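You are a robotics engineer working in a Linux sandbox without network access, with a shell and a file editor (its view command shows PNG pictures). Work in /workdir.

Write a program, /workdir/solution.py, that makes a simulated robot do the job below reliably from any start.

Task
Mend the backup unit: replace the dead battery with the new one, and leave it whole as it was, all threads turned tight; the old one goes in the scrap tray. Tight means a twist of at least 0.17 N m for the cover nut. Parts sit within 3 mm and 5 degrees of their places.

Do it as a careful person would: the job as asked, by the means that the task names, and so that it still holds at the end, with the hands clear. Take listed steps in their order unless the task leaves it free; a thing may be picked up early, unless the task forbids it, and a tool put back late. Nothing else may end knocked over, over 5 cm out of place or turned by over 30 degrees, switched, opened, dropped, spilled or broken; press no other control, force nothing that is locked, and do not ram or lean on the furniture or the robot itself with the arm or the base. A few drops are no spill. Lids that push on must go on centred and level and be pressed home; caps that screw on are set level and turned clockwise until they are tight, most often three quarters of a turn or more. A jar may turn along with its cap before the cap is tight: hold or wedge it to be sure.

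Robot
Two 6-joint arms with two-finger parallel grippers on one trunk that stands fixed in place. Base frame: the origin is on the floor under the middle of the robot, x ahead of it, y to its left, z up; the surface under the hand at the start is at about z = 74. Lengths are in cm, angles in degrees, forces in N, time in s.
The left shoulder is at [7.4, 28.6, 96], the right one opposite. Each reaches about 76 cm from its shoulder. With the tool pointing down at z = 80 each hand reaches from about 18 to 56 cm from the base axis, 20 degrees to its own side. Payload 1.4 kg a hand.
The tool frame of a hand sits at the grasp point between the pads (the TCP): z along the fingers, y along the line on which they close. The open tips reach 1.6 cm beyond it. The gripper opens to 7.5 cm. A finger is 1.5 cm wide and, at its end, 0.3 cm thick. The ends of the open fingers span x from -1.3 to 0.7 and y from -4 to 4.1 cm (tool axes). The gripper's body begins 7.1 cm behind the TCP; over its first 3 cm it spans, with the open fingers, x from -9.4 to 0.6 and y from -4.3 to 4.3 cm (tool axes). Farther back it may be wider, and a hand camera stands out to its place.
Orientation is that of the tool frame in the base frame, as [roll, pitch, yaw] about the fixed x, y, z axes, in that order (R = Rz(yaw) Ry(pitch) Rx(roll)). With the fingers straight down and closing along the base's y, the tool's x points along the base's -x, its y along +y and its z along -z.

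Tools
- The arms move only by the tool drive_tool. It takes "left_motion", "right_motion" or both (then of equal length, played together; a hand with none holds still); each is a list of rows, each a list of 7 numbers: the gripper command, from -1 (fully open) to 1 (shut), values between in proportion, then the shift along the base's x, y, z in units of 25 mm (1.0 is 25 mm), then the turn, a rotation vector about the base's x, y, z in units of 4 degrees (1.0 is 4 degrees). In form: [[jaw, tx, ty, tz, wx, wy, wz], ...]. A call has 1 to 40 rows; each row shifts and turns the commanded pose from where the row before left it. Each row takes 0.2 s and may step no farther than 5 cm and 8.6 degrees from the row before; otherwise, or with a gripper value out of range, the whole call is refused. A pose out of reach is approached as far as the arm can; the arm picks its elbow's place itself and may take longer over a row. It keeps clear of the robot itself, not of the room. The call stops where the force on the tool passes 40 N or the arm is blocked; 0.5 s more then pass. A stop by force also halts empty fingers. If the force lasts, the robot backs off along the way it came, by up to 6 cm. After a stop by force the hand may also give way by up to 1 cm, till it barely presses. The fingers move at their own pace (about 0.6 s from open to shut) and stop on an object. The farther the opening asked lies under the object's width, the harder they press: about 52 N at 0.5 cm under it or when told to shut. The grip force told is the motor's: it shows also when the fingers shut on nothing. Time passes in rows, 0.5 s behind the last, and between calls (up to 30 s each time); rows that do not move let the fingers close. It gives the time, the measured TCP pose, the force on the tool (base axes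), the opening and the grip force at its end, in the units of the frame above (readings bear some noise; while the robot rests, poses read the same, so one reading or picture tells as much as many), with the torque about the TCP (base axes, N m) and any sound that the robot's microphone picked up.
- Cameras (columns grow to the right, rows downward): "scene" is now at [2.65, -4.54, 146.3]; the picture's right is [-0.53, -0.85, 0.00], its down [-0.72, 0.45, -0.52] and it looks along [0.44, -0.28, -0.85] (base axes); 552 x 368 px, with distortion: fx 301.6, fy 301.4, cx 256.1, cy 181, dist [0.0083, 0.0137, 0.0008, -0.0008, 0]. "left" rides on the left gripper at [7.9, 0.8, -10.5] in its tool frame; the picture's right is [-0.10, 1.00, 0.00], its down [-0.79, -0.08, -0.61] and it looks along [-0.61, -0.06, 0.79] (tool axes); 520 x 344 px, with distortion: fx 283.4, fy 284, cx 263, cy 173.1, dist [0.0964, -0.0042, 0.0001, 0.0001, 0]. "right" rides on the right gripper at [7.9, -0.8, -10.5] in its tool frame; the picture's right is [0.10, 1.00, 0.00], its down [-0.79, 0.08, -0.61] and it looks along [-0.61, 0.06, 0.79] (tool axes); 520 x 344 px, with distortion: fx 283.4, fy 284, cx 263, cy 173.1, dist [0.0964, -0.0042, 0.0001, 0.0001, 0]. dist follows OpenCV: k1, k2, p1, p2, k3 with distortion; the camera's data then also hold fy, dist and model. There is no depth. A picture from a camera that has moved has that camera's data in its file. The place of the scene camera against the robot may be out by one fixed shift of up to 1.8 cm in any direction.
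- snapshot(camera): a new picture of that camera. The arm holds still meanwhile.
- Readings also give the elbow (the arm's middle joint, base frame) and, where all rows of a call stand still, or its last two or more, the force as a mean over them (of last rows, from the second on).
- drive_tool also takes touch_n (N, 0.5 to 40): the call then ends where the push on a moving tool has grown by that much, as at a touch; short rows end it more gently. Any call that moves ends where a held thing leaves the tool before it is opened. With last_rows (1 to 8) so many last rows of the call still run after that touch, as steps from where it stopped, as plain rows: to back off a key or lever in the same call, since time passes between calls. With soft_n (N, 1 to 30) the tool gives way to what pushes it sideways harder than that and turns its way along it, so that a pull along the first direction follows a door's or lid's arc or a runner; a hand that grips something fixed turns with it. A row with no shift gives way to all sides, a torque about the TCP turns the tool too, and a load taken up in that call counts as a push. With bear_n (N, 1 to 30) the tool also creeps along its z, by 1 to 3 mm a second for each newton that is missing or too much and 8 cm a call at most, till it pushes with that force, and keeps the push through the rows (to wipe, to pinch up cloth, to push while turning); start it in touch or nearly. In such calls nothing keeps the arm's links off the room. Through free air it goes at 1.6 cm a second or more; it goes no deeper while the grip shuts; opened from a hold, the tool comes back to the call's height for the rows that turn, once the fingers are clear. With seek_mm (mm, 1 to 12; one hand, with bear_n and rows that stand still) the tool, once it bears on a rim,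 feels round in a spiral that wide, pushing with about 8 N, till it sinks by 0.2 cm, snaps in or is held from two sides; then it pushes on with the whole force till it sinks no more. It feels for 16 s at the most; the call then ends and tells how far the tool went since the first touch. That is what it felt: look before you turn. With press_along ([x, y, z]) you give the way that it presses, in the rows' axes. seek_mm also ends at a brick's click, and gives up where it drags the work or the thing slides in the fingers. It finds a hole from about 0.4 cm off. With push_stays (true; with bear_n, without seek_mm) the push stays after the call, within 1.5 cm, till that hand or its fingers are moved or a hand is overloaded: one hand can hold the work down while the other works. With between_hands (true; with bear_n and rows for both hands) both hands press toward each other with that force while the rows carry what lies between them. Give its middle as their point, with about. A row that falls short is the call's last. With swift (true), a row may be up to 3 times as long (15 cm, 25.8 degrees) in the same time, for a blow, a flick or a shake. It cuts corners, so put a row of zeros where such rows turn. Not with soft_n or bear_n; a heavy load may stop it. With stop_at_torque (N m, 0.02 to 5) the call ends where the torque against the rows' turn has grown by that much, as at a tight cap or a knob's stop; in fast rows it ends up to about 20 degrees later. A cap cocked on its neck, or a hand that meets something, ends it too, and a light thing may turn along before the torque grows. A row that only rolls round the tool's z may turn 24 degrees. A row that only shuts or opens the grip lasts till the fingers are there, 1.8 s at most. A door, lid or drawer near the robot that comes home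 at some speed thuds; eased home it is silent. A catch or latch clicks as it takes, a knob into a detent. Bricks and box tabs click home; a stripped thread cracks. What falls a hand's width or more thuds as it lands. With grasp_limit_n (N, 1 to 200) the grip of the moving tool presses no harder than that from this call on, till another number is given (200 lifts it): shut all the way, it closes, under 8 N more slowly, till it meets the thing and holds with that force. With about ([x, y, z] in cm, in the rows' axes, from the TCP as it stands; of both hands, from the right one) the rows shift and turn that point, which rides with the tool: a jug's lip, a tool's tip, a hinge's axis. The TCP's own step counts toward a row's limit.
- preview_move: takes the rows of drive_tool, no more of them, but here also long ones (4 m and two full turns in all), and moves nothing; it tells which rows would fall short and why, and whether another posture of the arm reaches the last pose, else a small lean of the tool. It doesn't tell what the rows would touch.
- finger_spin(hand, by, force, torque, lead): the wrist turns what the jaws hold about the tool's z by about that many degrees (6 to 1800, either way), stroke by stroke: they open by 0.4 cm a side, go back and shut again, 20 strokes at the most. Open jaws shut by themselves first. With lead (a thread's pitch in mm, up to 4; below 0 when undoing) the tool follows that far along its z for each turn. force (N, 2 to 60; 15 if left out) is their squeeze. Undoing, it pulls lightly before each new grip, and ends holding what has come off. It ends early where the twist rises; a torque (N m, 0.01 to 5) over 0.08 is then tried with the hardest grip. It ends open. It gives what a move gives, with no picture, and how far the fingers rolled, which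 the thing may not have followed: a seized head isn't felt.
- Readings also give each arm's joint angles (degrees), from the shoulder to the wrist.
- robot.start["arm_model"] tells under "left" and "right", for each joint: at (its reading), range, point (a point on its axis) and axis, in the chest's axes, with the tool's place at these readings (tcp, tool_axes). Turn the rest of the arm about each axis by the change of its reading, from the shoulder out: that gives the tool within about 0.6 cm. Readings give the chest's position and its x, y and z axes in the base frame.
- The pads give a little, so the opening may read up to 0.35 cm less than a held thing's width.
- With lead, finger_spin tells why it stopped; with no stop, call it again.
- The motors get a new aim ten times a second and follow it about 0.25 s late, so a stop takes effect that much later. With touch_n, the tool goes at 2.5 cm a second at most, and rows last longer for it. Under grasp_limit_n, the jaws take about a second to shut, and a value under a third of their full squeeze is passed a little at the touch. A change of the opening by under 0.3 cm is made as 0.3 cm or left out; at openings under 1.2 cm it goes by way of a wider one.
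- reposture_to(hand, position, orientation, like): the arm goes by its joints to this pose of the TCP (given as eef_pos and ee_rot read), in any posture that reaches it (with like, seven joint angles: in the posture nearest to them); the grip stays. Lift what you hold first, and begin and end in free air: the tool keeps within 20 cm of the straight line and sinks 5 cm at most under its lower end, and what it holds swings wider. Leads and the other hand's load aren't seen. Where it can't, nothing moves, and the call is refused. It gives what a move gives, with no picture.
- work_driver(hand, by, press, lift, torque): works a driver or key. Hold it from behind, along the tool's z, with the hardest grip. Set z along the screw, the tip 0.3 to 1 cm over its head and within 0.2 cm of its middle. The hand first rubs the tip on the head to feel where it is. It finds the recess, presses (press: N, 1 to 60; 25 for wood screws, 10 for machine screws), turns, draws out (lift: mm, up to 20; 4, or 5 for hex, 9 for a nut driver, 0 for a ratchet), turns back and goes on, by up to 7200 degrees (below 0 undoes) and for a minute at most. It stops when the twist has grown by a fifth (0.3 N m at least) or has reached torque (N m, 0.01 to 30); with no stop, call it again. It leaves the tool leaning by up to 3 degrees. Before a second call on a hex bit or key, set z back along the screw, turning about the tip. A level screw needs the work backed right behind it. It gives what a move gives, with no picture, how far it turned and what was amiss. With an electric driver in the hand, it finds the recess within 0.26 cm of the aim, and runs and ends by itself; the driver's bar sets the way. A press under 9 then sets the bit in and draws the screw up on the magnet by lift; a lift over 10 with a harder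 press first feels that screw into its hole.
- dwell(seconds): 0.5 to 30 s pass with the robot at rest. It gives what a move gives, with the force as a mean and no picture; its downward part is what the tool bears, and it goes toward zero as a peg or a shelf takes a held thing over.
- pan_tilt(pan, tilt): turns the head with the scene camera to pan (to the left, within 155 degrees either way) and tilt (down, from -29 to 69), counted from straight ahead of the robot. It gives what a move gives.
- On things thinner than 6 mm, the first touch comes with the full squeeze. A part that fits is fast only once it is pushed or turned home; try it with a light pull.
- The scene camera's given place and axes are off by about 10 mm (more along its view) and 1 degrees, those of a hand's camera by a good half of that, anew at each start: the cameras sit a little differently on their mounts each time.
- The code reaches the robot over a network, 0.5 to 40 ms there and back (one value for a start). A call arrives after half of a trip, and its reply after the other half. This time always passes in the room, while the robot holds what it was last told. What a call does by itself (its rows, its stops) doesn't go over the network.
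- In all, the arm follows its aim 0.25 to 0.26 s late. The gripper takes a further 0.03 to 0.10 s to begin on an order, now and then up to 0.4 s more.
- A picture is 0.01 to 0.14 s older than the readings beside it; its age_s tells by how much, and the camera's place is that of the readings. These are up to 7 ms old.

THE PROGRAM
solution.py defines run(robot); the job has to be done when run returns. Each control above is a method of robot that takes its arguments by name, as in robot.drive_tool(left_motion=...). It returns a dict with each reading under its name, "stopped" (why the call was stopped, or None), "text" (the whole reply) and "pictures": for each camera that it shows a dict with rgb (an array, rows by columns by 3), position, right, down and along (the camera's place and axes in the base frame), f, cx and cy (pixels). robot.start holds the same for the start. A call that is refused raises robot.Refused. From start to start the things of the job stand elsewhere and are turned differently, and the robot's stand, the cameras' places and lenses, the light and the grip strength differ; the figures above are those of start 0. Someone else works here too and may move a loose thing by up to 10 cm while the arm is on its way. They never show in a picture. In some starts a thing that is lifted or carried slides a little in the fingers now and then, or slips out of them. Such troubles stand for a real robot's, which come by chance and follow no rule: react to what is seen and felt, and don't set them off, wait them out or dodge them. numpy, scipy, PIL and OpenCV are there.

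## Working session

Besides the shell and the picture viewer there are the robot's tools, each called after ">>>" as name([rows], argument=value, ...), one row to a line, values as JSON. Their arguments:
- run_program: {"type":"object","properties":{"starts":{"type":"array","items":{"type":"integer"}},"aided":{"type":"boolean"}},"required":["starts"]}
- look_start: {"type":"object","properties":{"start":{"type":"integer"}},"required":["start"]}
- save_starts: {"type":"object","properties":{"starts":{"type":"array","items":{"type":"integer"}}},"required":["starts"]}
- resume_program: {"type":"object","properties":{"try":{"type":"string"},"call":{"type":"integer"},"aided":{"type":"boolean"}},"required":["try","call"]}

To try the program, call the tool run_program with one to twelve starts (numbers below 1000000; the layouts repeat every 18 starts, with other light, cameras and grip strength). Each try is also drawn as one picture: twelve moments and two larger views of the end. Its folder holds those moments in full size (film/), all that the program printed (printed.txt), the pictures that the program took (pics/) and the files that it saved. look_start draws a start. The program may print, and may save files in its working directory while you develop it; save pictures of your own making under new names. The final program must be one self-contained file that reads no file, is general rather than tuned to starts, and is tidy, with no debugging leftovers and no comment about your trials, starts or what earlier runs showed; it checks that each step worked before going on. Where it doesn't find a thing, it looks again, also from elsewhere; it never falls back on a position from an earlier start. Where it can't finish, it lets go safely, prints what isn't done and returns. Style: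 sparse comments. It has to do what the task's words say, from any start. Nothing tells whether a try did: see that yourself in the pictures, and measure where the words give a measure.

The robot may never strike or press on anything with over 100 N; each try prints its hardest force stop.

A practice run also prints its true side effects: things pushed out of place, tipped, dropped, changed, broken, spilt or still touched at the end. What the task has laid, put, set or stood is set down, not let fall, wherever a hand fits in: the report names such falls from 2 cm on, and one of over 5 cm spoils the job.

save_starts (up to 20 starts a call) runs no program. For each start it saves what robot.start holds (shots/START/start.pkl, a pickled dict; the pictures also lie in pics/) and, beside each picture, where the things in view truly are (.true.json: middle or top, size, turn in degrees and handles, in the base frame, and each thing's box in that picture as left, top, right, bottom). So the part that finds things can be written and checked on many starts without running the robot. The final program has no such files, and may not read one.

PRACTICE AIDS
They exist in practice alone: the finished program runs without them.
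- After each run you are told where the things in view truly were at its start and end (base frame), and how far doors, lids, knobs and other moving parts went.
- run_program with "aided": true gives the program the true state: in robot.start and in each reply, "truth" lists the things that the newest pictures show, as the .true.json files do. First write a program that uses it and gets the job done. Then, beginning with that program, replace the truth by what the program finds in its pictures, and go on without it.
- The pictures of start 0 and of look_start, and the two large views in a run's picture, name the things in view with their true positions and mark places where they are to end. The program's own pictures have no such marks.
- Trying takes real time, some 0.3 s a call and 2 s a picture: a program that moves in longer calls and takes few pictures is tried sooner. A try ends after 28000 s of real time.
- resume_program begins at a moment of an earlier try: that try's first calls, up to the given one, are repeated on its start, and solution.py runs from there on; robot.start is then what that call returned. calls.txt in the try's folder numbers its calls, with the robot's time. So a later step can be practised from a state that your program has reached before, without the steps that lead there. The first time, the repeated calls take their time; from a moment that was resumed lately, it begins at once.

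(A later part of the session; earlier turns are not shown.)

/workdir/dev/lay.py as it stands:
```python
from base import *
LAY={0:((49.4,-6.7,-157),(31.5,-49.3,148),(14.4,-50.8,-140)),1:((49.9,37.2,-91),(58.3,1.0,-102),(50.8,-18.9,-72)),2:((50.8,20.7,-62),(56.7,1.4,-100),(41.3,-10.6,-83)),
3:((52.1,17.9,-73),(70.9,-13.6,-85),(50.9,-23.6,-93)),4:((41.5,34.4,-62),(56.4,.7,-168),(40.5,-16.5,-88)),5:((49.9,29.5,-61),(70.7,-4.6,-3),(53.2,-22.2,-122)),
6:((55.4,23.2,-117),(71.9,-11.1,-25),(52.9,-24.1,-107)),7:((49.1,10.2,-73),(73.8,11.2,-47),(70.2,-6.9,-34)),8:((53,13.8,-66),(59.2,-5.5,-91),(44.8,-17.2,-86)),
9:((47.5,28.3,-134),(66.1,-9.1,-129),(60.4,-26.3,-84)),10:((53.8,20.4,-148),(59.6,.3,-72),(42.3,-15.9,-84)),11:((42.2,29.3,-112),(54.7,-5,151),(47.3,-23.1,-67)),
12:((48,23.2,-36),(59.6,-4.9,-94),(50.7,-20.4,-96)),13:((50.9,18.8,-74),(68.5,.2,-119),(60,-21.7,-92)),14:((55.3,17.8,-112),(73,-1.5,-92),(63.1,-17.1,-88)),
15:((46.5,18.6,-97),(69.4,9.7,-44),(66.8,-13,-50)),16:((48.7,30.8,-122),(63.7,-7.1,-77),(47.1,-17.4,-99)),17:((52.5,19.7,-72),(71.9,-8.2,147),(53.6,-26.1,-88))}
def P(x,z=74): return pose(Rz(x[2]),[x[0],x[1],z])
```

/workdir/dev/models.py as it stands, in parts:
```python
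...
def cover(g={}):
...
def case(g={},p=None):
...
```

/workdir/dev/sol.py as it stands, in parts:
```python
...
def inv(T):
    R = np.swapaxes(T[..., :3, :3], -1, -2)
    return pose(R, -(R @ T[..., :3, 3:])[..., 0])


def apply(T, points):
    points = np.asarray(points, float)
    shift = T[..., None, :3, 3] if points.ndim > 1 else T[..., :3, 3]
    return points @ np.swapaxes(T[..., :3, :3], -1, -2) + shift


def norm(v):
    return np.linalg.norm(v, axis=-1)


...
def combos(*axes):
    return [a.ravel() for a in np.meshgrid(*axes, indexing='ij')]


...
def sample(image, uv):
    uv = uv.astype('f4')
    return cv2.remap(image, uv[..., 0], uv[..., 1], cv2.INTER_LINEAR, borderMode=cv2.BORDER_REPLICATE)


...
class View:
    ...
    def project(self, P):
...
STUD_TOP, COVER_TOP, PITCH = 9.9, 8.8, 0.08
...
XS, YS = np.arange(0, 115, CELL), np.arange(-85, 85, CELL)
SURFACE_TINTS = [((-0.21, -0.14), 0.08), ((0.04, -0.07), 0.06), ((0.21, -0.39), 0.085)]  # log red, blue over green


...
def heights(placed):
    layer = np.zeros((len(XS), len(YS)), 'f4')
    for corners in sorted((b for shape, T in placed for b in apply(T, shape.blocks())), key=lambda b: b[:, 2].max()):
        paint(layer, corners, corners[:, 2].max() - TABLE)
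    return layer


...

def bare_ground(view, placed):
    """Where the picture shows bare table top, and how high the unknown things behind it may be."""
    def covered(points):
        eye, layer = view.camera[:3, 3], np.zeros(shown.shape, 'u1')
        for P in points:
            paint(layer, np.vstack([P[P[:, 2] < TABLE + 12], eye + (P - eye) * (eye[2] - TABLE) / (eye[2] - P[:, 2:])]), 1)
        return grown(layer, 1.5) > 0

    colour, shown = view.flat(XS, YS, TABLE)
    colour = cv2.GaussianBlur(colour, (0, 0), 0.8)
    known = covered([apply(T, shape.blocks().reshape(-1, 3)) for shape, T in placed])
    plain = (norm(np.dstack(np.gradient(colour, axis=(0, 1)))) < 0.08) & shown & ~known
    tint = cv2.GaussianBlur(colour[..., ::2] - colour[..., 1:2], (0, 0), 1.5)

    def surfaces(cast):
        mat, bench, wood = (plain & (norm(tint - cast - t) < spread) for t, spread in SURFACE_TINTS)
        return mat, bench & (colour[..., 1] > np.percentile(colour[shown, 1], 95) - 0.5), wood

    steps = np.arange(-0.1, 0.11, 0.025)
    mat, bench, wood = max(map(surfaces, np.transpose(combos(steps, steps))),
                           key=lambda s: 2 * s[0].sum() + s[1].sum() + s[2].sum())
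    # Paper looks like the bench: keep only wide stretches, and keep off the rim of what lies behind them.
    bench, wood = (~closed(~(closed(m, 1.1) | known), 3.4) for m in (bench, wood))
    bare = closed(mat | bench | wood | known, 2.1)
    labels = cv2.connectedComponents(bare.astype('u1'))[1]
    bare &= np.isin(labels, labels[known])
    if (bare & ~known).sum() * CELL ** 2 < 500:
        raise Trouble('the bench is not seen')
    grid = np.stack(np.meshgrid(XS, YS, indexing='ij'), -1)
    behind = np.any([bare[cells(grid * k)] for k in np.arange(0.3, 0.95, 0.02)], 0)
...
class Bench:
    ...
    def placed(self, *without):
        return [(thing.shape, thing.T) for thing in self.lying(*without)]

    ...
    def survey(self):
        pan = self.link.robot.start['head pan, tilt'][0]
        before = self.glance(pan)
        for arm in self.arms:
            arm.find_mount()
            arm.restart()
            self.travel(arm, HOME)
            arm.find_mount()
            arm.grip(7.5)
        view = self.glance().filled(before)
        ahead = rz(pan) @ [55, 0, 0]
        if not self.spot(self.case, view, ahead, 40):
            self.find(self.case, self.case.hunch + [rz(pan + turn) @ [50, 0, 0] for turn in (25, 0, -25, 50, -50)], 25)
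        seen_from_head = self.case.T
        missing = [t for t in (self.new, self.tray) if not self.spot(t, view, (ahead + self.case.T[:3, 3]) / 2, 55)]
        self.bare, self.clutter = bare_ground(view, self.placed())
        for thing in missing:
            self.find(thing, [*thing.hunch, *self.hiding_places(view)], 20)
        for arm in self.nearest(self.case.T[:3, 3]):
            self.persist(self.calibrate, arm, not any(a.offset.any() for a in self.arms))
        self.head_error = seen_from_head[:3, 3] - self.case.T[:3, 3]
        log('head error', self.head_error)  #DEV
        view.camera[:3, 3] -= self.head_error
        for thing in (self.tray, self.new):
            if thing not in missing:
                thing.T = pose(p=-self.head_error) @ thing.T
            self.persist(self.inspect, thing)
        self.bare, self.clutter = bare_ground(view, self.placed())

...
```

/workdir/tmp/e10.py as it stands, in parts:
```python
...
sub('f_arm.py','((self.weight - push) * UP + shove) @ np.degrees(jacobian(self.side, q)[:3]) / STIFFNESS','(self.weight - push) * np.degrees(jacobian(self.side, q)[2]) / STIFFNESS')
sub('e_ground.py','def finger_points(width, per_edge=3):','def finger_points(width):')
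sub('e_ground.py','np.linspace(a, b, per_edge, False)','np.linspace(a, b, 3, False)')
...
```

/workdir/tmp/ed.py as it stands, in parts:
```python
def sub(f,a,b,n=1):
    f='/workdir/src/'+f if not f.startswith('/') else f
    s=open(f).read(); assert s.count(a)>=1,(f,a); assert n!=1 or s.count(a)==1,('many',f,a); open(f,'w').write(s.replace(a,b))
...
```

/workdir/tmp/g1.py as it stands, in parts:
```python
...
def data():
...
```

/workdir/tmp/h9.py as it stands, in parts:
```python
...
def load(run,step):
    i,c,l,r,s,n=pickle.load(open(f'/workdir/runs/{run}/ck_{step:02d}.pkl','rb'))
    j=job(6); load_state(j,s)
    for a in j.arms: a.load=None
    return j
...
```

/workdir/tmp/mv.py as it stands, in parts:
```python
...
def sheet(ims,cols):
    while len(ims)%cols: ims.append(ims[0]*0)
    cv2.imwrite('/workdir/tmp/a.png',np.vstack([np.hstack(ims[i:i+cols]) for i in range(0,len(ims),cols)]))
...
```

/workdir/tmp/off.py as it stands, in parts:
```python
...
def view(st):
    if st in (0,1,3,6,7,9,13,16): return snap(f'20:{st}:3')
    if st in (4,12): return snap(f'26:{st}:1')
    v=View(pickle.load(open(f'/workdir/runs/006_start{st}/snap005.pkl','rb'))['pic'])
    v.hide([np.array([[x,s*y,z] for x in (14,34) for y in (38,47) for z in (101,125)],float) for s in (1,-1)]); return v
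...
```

```bash
cd /workdir; cp dev/sol.py tmp/sol_old.py; cat > tmp/e2.py <<'EOF'
from ed import *
sub('e_ground.py',"""SURFACE_TINTS = [((-0.21, -0.14), 0.08), ((0.04, -0.07), 0.06), ((0.21, -0.39), 0.085)]  # log red, blue over green
""","""# Log red and blue over green of the mat, the bench and wood, against the unit's cover.
SURFACE_TINTS = [((-0.255, -0.04), 0.08), ((-0.005, 0.03), 0.06), ((0.165, -0.29), 0.085)]
""")
sub('e_ground.py',"def bare_ground(view, placed):","def bare_ground(view, case, placed):")
sub('e_ground.py',"""    tint = cv2.GaussianBlur(colour[..., ::2] - colour[..., 1:2], (0, 0), 1.5)

    def surfaces(cast):
        mat, bench, wood = (plain & (norm(tint - cast - t) < spread) for t, spread in SURFACE_TINTS)
        return mat, bench & (colour[..., 1] > np.percentile(colour[shown, 1], 95) - 0.5), wood

    steps = np.arange(-0.1, 0.11, 0.025)
    mat, bench, wood = max(map(surfaces, np.transpose(combos(steps, steps))),
                           key=lambda s: 2 * s[0].sum() + s[1].sum() + s[2].sum())
""","""    blank = np.transpose(combos(np.r_[-9:-4, 5:10], np.arange(-1.5, 2.1, 0.5), [COVER_TOP]))
    colour -= np.median(sample(view.log, view.project(apply(inv(view.camera) @ case, blank))[None])[0], 0)
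    tint = cv2.GaussianBlur(colour[..., ::2] - colour[..., 1:2], (0, 0), 1.5)
    mat, bench, wood = (plain & (norm(tint - t) < spread) for t, spread in SURFACE_TINTS)
    bench &= colour[..., 1] > -0.35
""")
EOF
cd tmp; python e2.py; sed -i 's/bare_ground(view, self.placed())/bare_ground(view, self.case.T, self.placed())/' ../src/h_bench.py; cd ..; python build.py; cd tmp; cat > g2.py <<'EOF'
from g1 import *
import sol_old
R={}
for st,v,j in data():
    try: o=sol_old.bare_ground(v,j.placed())
    except Exception: o=(j.bare&False,j.clutter*0)
    n=bare_ground(v,j.case.T,j.placed()); R.setdefault(st%18,[]).append((st,o,n,heights(j.placed())))
pickle.dump(R,open('g2.pkl','wb'))
X,Y=np.meshgrid(XS,YS,indexing='ij'); zone=(np.hypot(X-6,Y-30)<72)|(np.hypot(X-6,Y+30)<72)
for l,rows in sorted(R.items()):
    ref=np.mean([r[k][0] for r in rows for k in (1,2)],0)>.5
    print(l,' '.join('%d:%d/%d'%(r[0],((r[1][0]!=ref)&zone).sum()/4,((r[2][0]!=ref)&zone).sum()/4) for r in rows))
EOF
python g2.py
```

```text
2092 lines
0 18:82/88 36:177/168 72:254/117 144:179/139 162:137/188
1 1:163/164 19:90/68 55:171/194 145:449/433 163:237/186
2 38:123/93 74:129/152 146:45/54
3 21:192/203 39:239/235 129:130/129 147:107/115
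4 4:286/287 22:140/139 58:119/109 112:166/178 130:152/153 148:337/345
5 23:153/157 59:13/17 113:267/271 131:73/80 149:104/102
6 42:152/152 78:141/140 114:87/103 132:65/84 150:286/279 168:264/258
7 25:281/211 115:183/131 151:209/124 169:5877/394
8 8:195/206 44:162/196 134:280/295 152:48/79
9 45:67/81 117:245/244 135:294/290 153:129/133
10 10:246/233 28:183/162 64:378/366 118:101/92 136:305/289 154:140/122
11 47:345/290 119:194/160 137:201/159 155:242/143
12 12:202/198 30:188/157 48:174/174 138:103/84 156:318/340
13 31:187/241 67:161/165 139:64/72 157:1323/271
14 32:84/84 50:142/142 104:160/159 122:77/77 140:132/130 158:340/72
15 51:115/107 105:94/91 141:105/103 159:303/304
16 34:12/14 142:286/285 160:67/63
17 35:141/139 53:19/29 143:251/281 161:232/232
```

```bash
cd /workdir/tmp; cat > g3.py <<'EOF'
from off import *
R=pickle.load(open('g2.pkl','rb')); ims=[]
X,Y=np.meshgrid(XS,YS,indexing='ij'); zone=(np.hypot(X-6,Y-30)<72)|(np.hypot(X-6,Y+30)<72)
for l,rows in sorted(R.items()):
    ref=np.mean([r[k][0] for r in rows for k in (1,2)],0)>.5
    st,o,n,h=max(rows,key=lambda r:((r[2][0]!=ref)&zone).sum())
    im=np.dstack([n[0]*160,(h>0)*200+(n[0]&~ref)*130,n[1]*9+(ref&~n[0])*70]).clip(0,255).astype('u1')
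    im=np.ascontiguousarray(im[::-1,::-1][40:]); cv2.putText(im,'%d (%d)'%(st,l),(5,180),0,.5,(0,255,255),1); ims.append(im)
sheet(ims,4)
EOF
python g3.py
```

```text
(no output)
```

View /workdir/tmp/a.png

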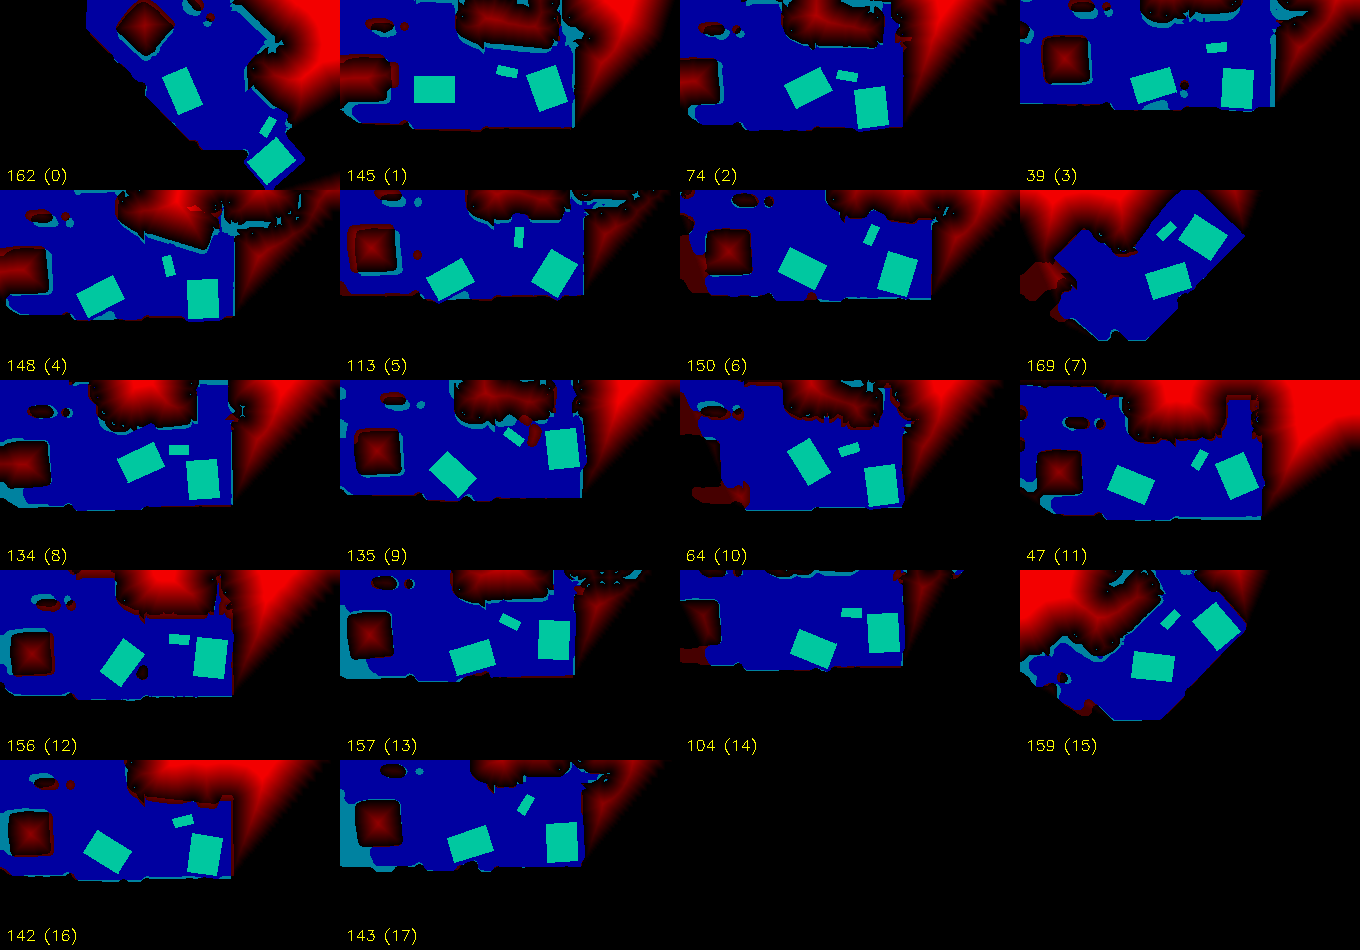

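```bash
cd /workdir; ls -d runs/*/ck_13.pkl | wc -l; grep -H -E "DROPPED|left the tool" runs/*/log.txt | sed -E 's/runs.//; s/.log.txt//' | grep -v STOPPED | cut -c1-120; echo; grep -l "left the tool" runs/*/calls.txt | tr '\n' ' '; cat src/c_vision.py | sed -n 286,345p
```

```text
76
029_start25:298 527 DROPPED dead battery [ 1.05  1.48  8.54  4.06 -2.93  0.76]
030_start25:294 523 DROPPED dead battery [ 1.33  1.45  9.45  3.93 -3.58  0.53]
035_start42:60 106 DROPPED new battery [ 19.13 -34.61  12.8   -0.34  -2.66  99.54]
035_start51:277 522 DROPPED new battery [ -4.05  21.27   9.64  -1.44 -11.76  52.44]
057_start125:321 590 DROPPED new battery [ 1.59 -0.41  8.65 -1.13 -4.29  0.01]
064_start149:266 513 DROPPED dead battery [  4.62 -33.51   2.    -4.02  -2.21  61.01]
064_start150:441 738 DROPPED cover [ 10.43 -19.15   2.11  -1.72  -3.16  -3.84]
064_start153:280 508 DROPPED dead battery [ 16.14 -56.09   8.74   3.12  -6.39 -39.79]
064_start153:377 663 DROPPED cover [ 19.25  15.76   0.92   1.44  -1.55 -46.93]
065_start150:442 738 DROPPED cover [  9.98 -18.94   1.73  -1.11  -2.51  -4.08]
066_start160:56 107 DROPPED new battery [  7.92 -34.1    9.16  -1.62  -3.91 -23.74]

            return 2 * (a * b).sum() / ((a * a).sum() + (b * b).sum() + 1e-6)

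        without = max(0, agreement(cast(scene[1:], rays.reshape(-1, 3))[1])) if alone else 0
        return (agreement(colour) - without) / (1 - without)

    def search(self, shape, centre, radius, rest, avoid, others, doubt):
        """Looks for the shape within radius of centre; gives its pose and a score.

        rest is its pose over the table, doubt the spread of that in height and tilt."""
        corners = apply(rest, shape.blocks().reshape(-1, 3))
        half = 1.15 * norm(corners[:, :2]).max() + 0.5
        cell, top = max(half / 32, radius / 220), TABLE + np.percentile(corners[:, 2], 70)
        small, large = (np.arange(-n, n + 1) * cell for n in (int(half / cell), int((half + radius) / cell)))
        image, shown = self.flat(centre[0] + large, centre[1] + large, top)
        if shown.sum() < 50:
            return None, 0.0
        image = np.where(shown[..., None], image - np.median(image[shown], 0), 0).astype('f4')
        x, y = combos(small, small)
        eye = self.camera[:3, 3]
        rays = unit(np.c_[x + centre[0], y + centre[1], 0 * x + top] - eye)
        yaws, scores = np.arange(0, 360, 8 if half > 3 else 360), []
        for yaw in yaws:
            colour = cast([(shape, pose(p=-eye) @ standing(*centre[:2], yaw) @ rest)], rays)[1]
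            colour = colour.reshape(len(small), len(small), 3)
            use = cv2.dilate(np.isfinite(colour[..., 0]).astype('f4'), np.ones((7, 7)))
            a = cv2.GaussianBlur(expected(colour), (0, 0), 0.7)
            a = (a - a[use > 0].mean(0)) * use[..., None]
            sums = [cv2.matchTemplate(c, use, cv2.TM_CCORR) for c in (*cv2.split(image), (image ** 2).sum(2))]
            variance = sums[3] - sum(s * s for s in sums[:3]) / use.sum()
            scores.append(2 * cv2.matchTemplate(image, a, cv2.TM_CCORR) / (variance + (a * a).sum()))
        scores, found = np.array(scores), []
        places = centre[:2] + (np.indices(scores[0].shape).transpose(1, 2, 0) - len(scores[0]) // 2) * cell
        scores[:, norm(places - centre[:2]) > radius] = -1
        for place in avoid:
            scores[:, norm(places - place[:2]) < 2.5] = -1
        for _ in range(9 if half > 3 else 3):
            k, i, j = np.unravel_index(scores.argmax(), scores.shape)
            alike = np.cos(np.radians(yaws - yaws[k])) > 0.6
            scores[alike[:, None, None] & (norm(places - places[i, j]) < 0.66 * half)] = -1
            match = self.track(shape, standing(*places[i, j], yaws[k]) @ rest, (2 * cell, 2 * cell, *doubt, 5), others)
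            score = self.likeness(shape, match.T, others, True) * min(1, 0.5 + match.fit)
            found.append((match.T, score + max(match.fit - 0.7, 0) * (match.count > 60)))
        return max(found, key=lambda f: f[1])

    def fit_fingers(self, width, given):
        """The tool's pose in the camera, from the outline of the fingers."""
        steps = np.arange(-1.75, 1.8, 0.25)
        Ts = np.concatenate([[given], given @ pose(p=np.transpose(combos(steps, steps, steps)))])
        start = Ts[self._scores(finger_outline(width, given), Ts, 4).argmax()]
        return self._refine(lambda T: finger_outline(width, T), start, given, (3, 3, 3, 1.2, 1.2, 1.2),
                            (10, 8, 6, 4, 3, 2, 2))

    def hide(self, solids):
        """Marks what lies behind these convex sets of points as not shown."""
        mask = np.zeros(self.hidden.shape, 'u1')
        for points in solids:
            uv = self.project(apply(inv(self.camera), points))
            cv2.fillConvexPoly(mask, cv2.convexHull(np.round(uv).astype('i4')), 1)
        self.hidden |= mask > 0
```

```bash
cd /workdir/tmp; python mv.py 3 0.85 66:160:16 66:160:17 66:160:18 66:160:19; python - <<'EOF'
import pickle
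e=pickle.load(open('/workdir/runs/066_start160/snap018.pkl','rb'))
print([t for t in e['truth'] if 'battery' in t['name']])
EOF
```

```text
[{'name': 'new battery', 'centre': [58.1, -7.7, 76.1], 'size': [9.7, 4.3, 5.6], 'yaw': -137.0, 'tilt': 90, 'foot_top_z': [74.0, 78.3]}]
```

View /workdir/tmp/a.png

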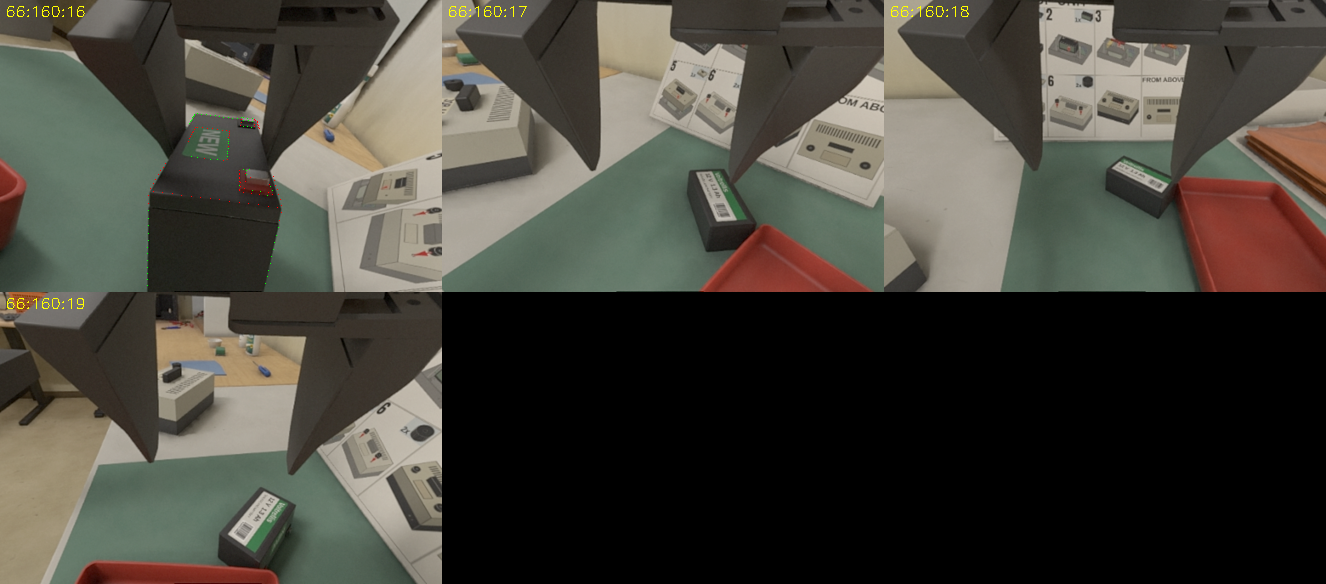

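```bash
cd /workdir/tmp; grep -A200 "DROPPED" ../runs/057_start125/log.txt | grep -E "fallen|see new|route|reach|TROUBLE" | cut -c1-210 | head -14; grep -A20 DROPPED ../runs/057_start125/log.txt | grep snap | head -5; for r in 030_start25 035_start42 035_start51 064_start149 064_start153; do echo $r; grep -A20 "DROPPED.*battery" ../runs/$r/log.txt | grep -E "fallen|spot" | head -1 | cut -c1-200; done; sed -n 1,108p ../src/c_vision.py
```

```text
323 592 TROUBLE the new battery is not where it was
329 606 fallen new battery 0.18 (array([50.84, 19.82, 75.61]), array([ 32.73, -16.9 , -73.35]), array([-0.77,  0.66,  0.81, 33.89,  5.16, -3.72]), array([-0.59,  0.16, -0.38, -1.95]))
329 606 route new battery l x0.0 yaw-0 lean10 ->(50,19,-72) c9.9
332 640 see new battery 1 fit 0.48 204 like 0.48 [-0.14  0.07  0.63 -1.04 -1.32  2.7 ] err [-0.75  0.2   0.23  0.84]
336 646 reach new battery [-0.6   0.12 -0.85  0.32  1.78 -0.4 ]
337 648 TROUBLE the fingers are held off the new battery
337 648 route new battery l x0.0 yaw-0 lean30 ->(50,19,-72) c10.4
340 652 see new battery 1 fit 0.54 191 like 0.62 [ 0.38 -0.12 -0.02 -2.74 -5.06 -0.88] err [-0.58  0.21  0.1   0.13]
344 659 reach new battery [-0.52  0.1  -1.15  0.45  1.89 -0.05]
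345 660 TROUBLE the fingers are held off the new battery
345 660 route new battery l x-1.5 yaw-0 lean10 ->(50,19,-72) c10.6
348 665 see new battery 1 fit 0.55 204 like 0.51 [ 0.33  0.    0.23  1.85 -2.39  0.77] err [-0.23  0.13  0.24  0.94]
353 672 reach new battery [-0.   -0.1  -1.62 -1.47  1.43 -0.8 ]
354 674 TROUBLE the fingers are held off the new battery
325 595 snap 56 left
327 599 snap 57 left
329 606 snap 58 left
332 640 snap 59 left
340 652 snap 60 left
030_start25
303 544 fallen dead battery 0.19 (array([47.11,  9.79, 75.67]), array([  6.96,   9.42, -72.04]), array([-0.1 ,  0.07,  0.87,  0.02, 10.95,  0.38]), array([ 0.16,  0.09, -0.18,  0.73]))
035_start42
68 118 fallen new battery 0.65 (array([69.82, -9.6 , 73.93]), array([ -0.07,  -0.07, -10.91]), array([ 23.15,  29.72,  -0.87,   0.02,  -0.11, 105.58]), array([ 0.52, -0.2 , -0.07,  1.09]))
035_start51
285 538 fallen new battery 0.69 (array([38.98, 38.95, 73.9 ]), array([ -1.19,  -0.53, -44.76]), array([-19.7 ,  -7.75,  -0.9 ,  -0.4 ,  -1.25,  52.22]), array([-0.43, -0.6 , -0.1 ,  0.24]))
064_start149
275 531 fallen dead battery 0.63 (array([50.24, -3.99, 74.17]), array([-0.69,  2.19,  0.9 ]), array([ 29.35, -13.95,  -0.63,  -1.79,   1.62,  61.7 ]), array([-0.25, -0.06,  0.16, -0.11]))
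064_start153
288 519 fallen dead battery 0.60 (array([ 59.95, -25.5 ,  74.07]), array([  0.78,   1.28, 173.85]), array([ 30.43,  48.31,  -0.73,   0.59,  -0.83, -52.44]), array([-0.23, -0.06, -0.33, -0.15]))
# ---------------------------------------------------------------- shapes and their outlines

class Shape:
    """Coloured boxes and upright cylinders, with sample points along their edges."""

    def __init__(self, origin=(0, 0, 0), step=0.3):
        self.origin, self.step = np.array(origin, float), step
        self.boxes, self.cylinders = np.zeros((0, 9), 'f4'), np.zeros((0, 8), 'f4')
        self.edges = np.zeros((0, 11))  # point, direction, outward, rounding, weight

    def _edge(self, a, b, outward, rounding, weight, step):
        n = max(1, round(norm(b - a) / (step or self.step)))
        rows = [[*(a + u * (b - a)), *unit(b - a), *outward, rounding, weight] for u in (np.arange(n) + 0.5) / n]
        self.edges = np.vstack([self.edges, rows])

    def box(self, x, y, z, colour, rounding=0.0, weight=1.0, step=None):
        low, high = np.sort([x, y, z]).T - self.origin
        self.boxes = np.vstack([self.boxes, [*low, *high, *colour]]).astype('f4')
        thin = high - low < 0.05
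        for k, si, sj in itertools.product(range(3), (-1, 1), (-1, 1)):
            i, j = (k + 1) % 3, (k + 2) % 3
            if not weight or thin[k] or (thin[i] and si < 0) or (thin[j] and sj < 0):
                continue
            outward = np.zeros(3)
            outward[i], outward[j] = si, sj
            a = (low + high) / 2 + outward * ((high - low) / 2 - rounding)
            b = a.copy()
            a[k], b[k] = low[k] + rounding, high[k] - rounding
            self._edge(a, b, outward, rounding, weight, step)
        return self

    def cylinder(self, x, y, radius, z, colour, weight=1.0, step=None):
        low, high = np.array([[x, y, z[0]], [x, y, z[1]]]) - self.origin
        self.cylinders = np.vstack([self.cylinders, [*low[:2], radius, low[2], high[2], *colour]]).astype('f4')
        if weight:
            tall = z[1] - z[0] > 0.05
            spokes = rz(np.linspace(0, 360, max(10, int(6.3 * radius / (step or self.step))), False))
            for centre in (low, high) if tall else (high,):
                rows = [[*(centre + radius * R[:, 0]), *R[:, 1], *R[:, 0], 0, weight] for R in spokes]
                self.edges = np.vstack([self.edges, rows])
            for a, b in ((low, high), (high, low)) if tall else ():
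                self._edge(a, b, np.zeros(3), radius, weight, step)
        return self

    def plus(self, other, shift):
        both = Shape()
        both.boxes = np.vstack([self.boxes, other.boxes + [*shift, *shift, 0, 0, 0]]).astype('f4')
        both.cylinders = np.vstack([self.cylinders,
                                    other.cylinders + [*shift[:2], 0, shift[2], shift[2], 0, 0, 0]]).astype('f4')
        both.edges = np.vstack([self.edges, other.edges + [*shift, *np.zeros(8)]])
        return both

    def blocks(self):
        """The eight corners of a box round each piece."""
        bounds = [b[:6].reshape(2, 3).T for b in self.boxes]
        bounds += [[(x - r, x + r), (y - r, y + r), (z0, z1)] for x, y, r, z0, z1 in self.cylinders[:, :5]]
        return np.array([list(itertools.product(*b)) for b in bounds], float)

    def cast(self, eye, rays):
        """Depth, colour and face number of what each ray meets first."""
        rays, eye = np.where(np.abs(rays) < 1e-7, 1e-7, rays).astype('f4'), eye.astype('f4')
        B, C = self.boxes, self.cylinders
        ends = [((B[:, i] - eye[i]) / rays[:, i, None], (B[:, 3 + i] - eye[i]) / rays[:, i, None]) for i in range(3)]
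        near = np.array([np.minimum(*e) for e in ends])
        box_in, box_out = near.max(0), np.min([np.maximum(*e) for e in ends], 0)
        dx, dy = eye[0] - C[:, 0], eye[1] - C[:, 1]
        a, b = (rays[:, :2] ** 2).sum(1)[:, None], rays[:, :1] * dx + rays[:, 1:2] * dy
        root = np.sqrt(np.maximum(b * b - a * (dx * dx + dy * dy - C[:, 2] ** 2), 0))
        z0, z1 = (C[:, 3] - eye[2]) / rays[:, 2:], (C[:, 4] - eye[2]) / rays[:, 2:]
        wall, cap = (-b - root) / a, np.minimum(z0, z1)
        enter = np.hstack([box_in, np.maximum(wall, cap)])
        leave = np.hstack([box_out, np.minimum((root - b) / a, np.maximum(z0, z1))])
        enter[(enter >= leave) | (enter < 0)] = np.inf
        rows, first = np.arange(len(rays)), enter.argmin(1)
        depth = enter[rows, first]
        axis = np.hstack([(near[1] == box_in) + 2 * (near[2] == box_in), 2 * (cap > wall)])[rows, first].clip(0, 2)
        colour = np.vstack([B[:, 6:], C[:, 5:]])[first] * np.where(axis == 2, 1, 0.7)[:, None]
        colour[np.isinf(depth)] = np.nan
        return depth, colour, np.where(np.isinf(depth), -1, 3 * first + axis)


def cast(scene, rays):
    """Casts rays from the origin on a list of (shape, pose); faces of the first shape are under 3000."""
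    depth, colour, face = np.full(len(rays), 1e4), np.full((len(rays), 3), np.nan), np.full(len(rays), -1)
    for i, (shape, T) in enumerate(scene):
        d, c, f = shape.cast(inv(T)[:3, 3], rays @ T[:3, :3])
        m = d < depth
        depth[m], colour[m], face[m] = d[m], c[m], f[m] + 3000 * i
    return depth, colour, face


def sample(image, uv):
    uv = uv.astype('f4')
    return cv2.remap(image, uv[..., 0], uv[..., 1], cv2.INTER_LINEAR, borderMode=cv2.BORDER_REPLICATE)


class Outline:
    """Edge points of a shape, with their direction, outward normal and the colour step across them."""

    def __init__(self, points, along, outward, step, weight):
        self.points, self.along, self.outward, self.step, self.weight = points, along, outward, step, weight
        self.known = np.abs(step).sum(1) > 0


class Match:
    def __init__(self, T, fit, count):
        self.T, self.fit, self.count = T, fit, count
```

```bash
cd /workdir/tmp; python mv.py 3 0.85 57:125:56 57:125:57 57:125:58 57:125:59 57:125:60; python - <<'EOF'
import pickle
e=pickle.load(open('/workdir/runs/057_start125/snap058.pkl','rb'))
print([t for t in e['truth'] if 'new battery' in t['name'] or 'case' in t['name']])
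EOF
grep -n "def finger(" -A12 ../src/*.py; grep -n "def expected" -A6 ../src/*.py;  grep -n "def track" -A22 ../src/*.py
```

```text
[{'name': 'backup unit case', 'centre': [52.5, 19.7, 78.9], 'size': [20.0, 13.0, 9.9], 'yaw': -72.0, 'tilt': 0, 'foot_top_z': [74.0, 83.9]}, {'name': 'new battery', 'centre': [50.0, 19.0, 78.3], 'size': [9.7, 4.3, 5.6], 'yaw': -72.0, 'tilt': 47, 'foot_top_z': [74.8, 81.7]}]
../src/c_vision.py:367:def finger(side, width):
../src/c_vision.py-368-    profile = np.array([[-5.72, 0.275, -4.22], [-1.755, 0.005, 0.15], [-0.49, 0.005, 1.56], [0.535, 0.015, 1.575],
../src/c_vision.py-369-                        [0.6, 0.265, 1.595], [0.61, 0.76, -1.165], [0.64, 2.325, -4.995], [0.7, 2.55, -6.4],
../src/c_vision.py-370-                        [0.3, 2.6, -7.3], [-3, 2.6, -7.3]])
../src/c_vision.py-371-    return (profile + [0, width / 2, 0]) * [1, side, 1]
../src/c_vision.py-372-
../src/c_vision.py-373-
../src/c_vision.py-374-def finger_outline(width, mount):
../src/c_vision.py-375-    eye, rows = inv(mount)[:3, 3], []
../src/c_vision.py-376-    for side in (-1, 1):
../src/c_vision.py-377-        v = finger(side, width)
../src/c_vision.py-378-        for i, (n, a, b) in enumerate([(14, 0.25, 1), (12, 0, 1), (5, 0, 1), (2, 0, 1), (12, 0, 1), (18, 0, 0.85)]):
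../src/c_vision.py-379-            if i >= 3 or eye[1] * side < width / 2 - 0.3:
../src/c_vision.py:363:def expected(colour):
../src/c_vision.py-364-    return np.log(np.where(np.isnan(colour), [120, 140, 125], colour) + 15).astype('f4')
../src/c_vision.py-365-
../src/c_vision.py-366-
../src/c_vision.py-367-def finger(side, width):
../src/c_vision.py-368-    profile = np.array([[-5.72, 0.275, -4.22], [-1.755, 0.005, 0.15], [-0.49, 0.005, 1.56], [0.535, 0.015, 1.575],
../src/c_vision.py-369-                        [0.6, 0.265, 1.595], [0.61, 0.76, -1.165], [0.64, 2.325, -4.995], [0.7, 2.55, -6.4],
../src/c_vision.py:243:    def track(self, shape, T, spread, others=(), frame=None):
../src/c_vision.py-244-        """Fits the shape's pose near T. The spread is that of shifts and turns in the frame."""
../src/c_vision.py-245-        to_camera, spread = inv(self.camera), np.array(spread, float)
../src/c_vision.py-246-        frame = T if frame is None else frame
../src/c_vision.py-247-        prior, inner = to_camera @ frame, inv(frame) @ T
../src/c_vision.py-248-        others = [(s, to_camera @ U) for s, U in others]
../src/c_vision.py-249-
../src/c_vision.py-250-        def outline_at(U):
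../src/c_vision.py-251-            return self._outline([(shape, U @ inner)] + others, U)
../src/c_vision.py-252-
../src/c_vision.py-253-        def merit(match):
../src/c_vision.py-254-            return match.fit * min(1, match.count / 40) - 0.004 * ((untwist(inv(prior) @ match.T) / spread) ** 2).sum()
../src/c_vision.py-255-
../src/c_vision.py-256-        starts = [prior, *self._anneal(outline_at, prior, spread)]
../src/c_vision.py-257-        match = max((self._refine(outline_at, start, prior, spread, (5, 3, 2, 2)) for start in starts), key=merit)
../src/c_vision.py-258-        match.T = self.camera @ match.T @ inner
../src/c_vision.py-259-        self.marks = getattr(self, 'marks', []) + [getattr(match, 'marks', ([], []))]  #DEV
../src/c_vision.py-260-        return match
../src/c_vision.py-261-
../src/c_vision.py-262-    def flat(self, xs, ys, z):
../src/c_vision.py-263-        """The picture's log colours on a level grid, and where it has any."""
../src/c_vision.py-264-        x, y = np.meshgrid(xs, ys, indexing='ij')
../src/c_vision.py-265-        uv = self.project(apply(inv(self.camera), np.stack([x, y, 0 * x + z], -1)))
```

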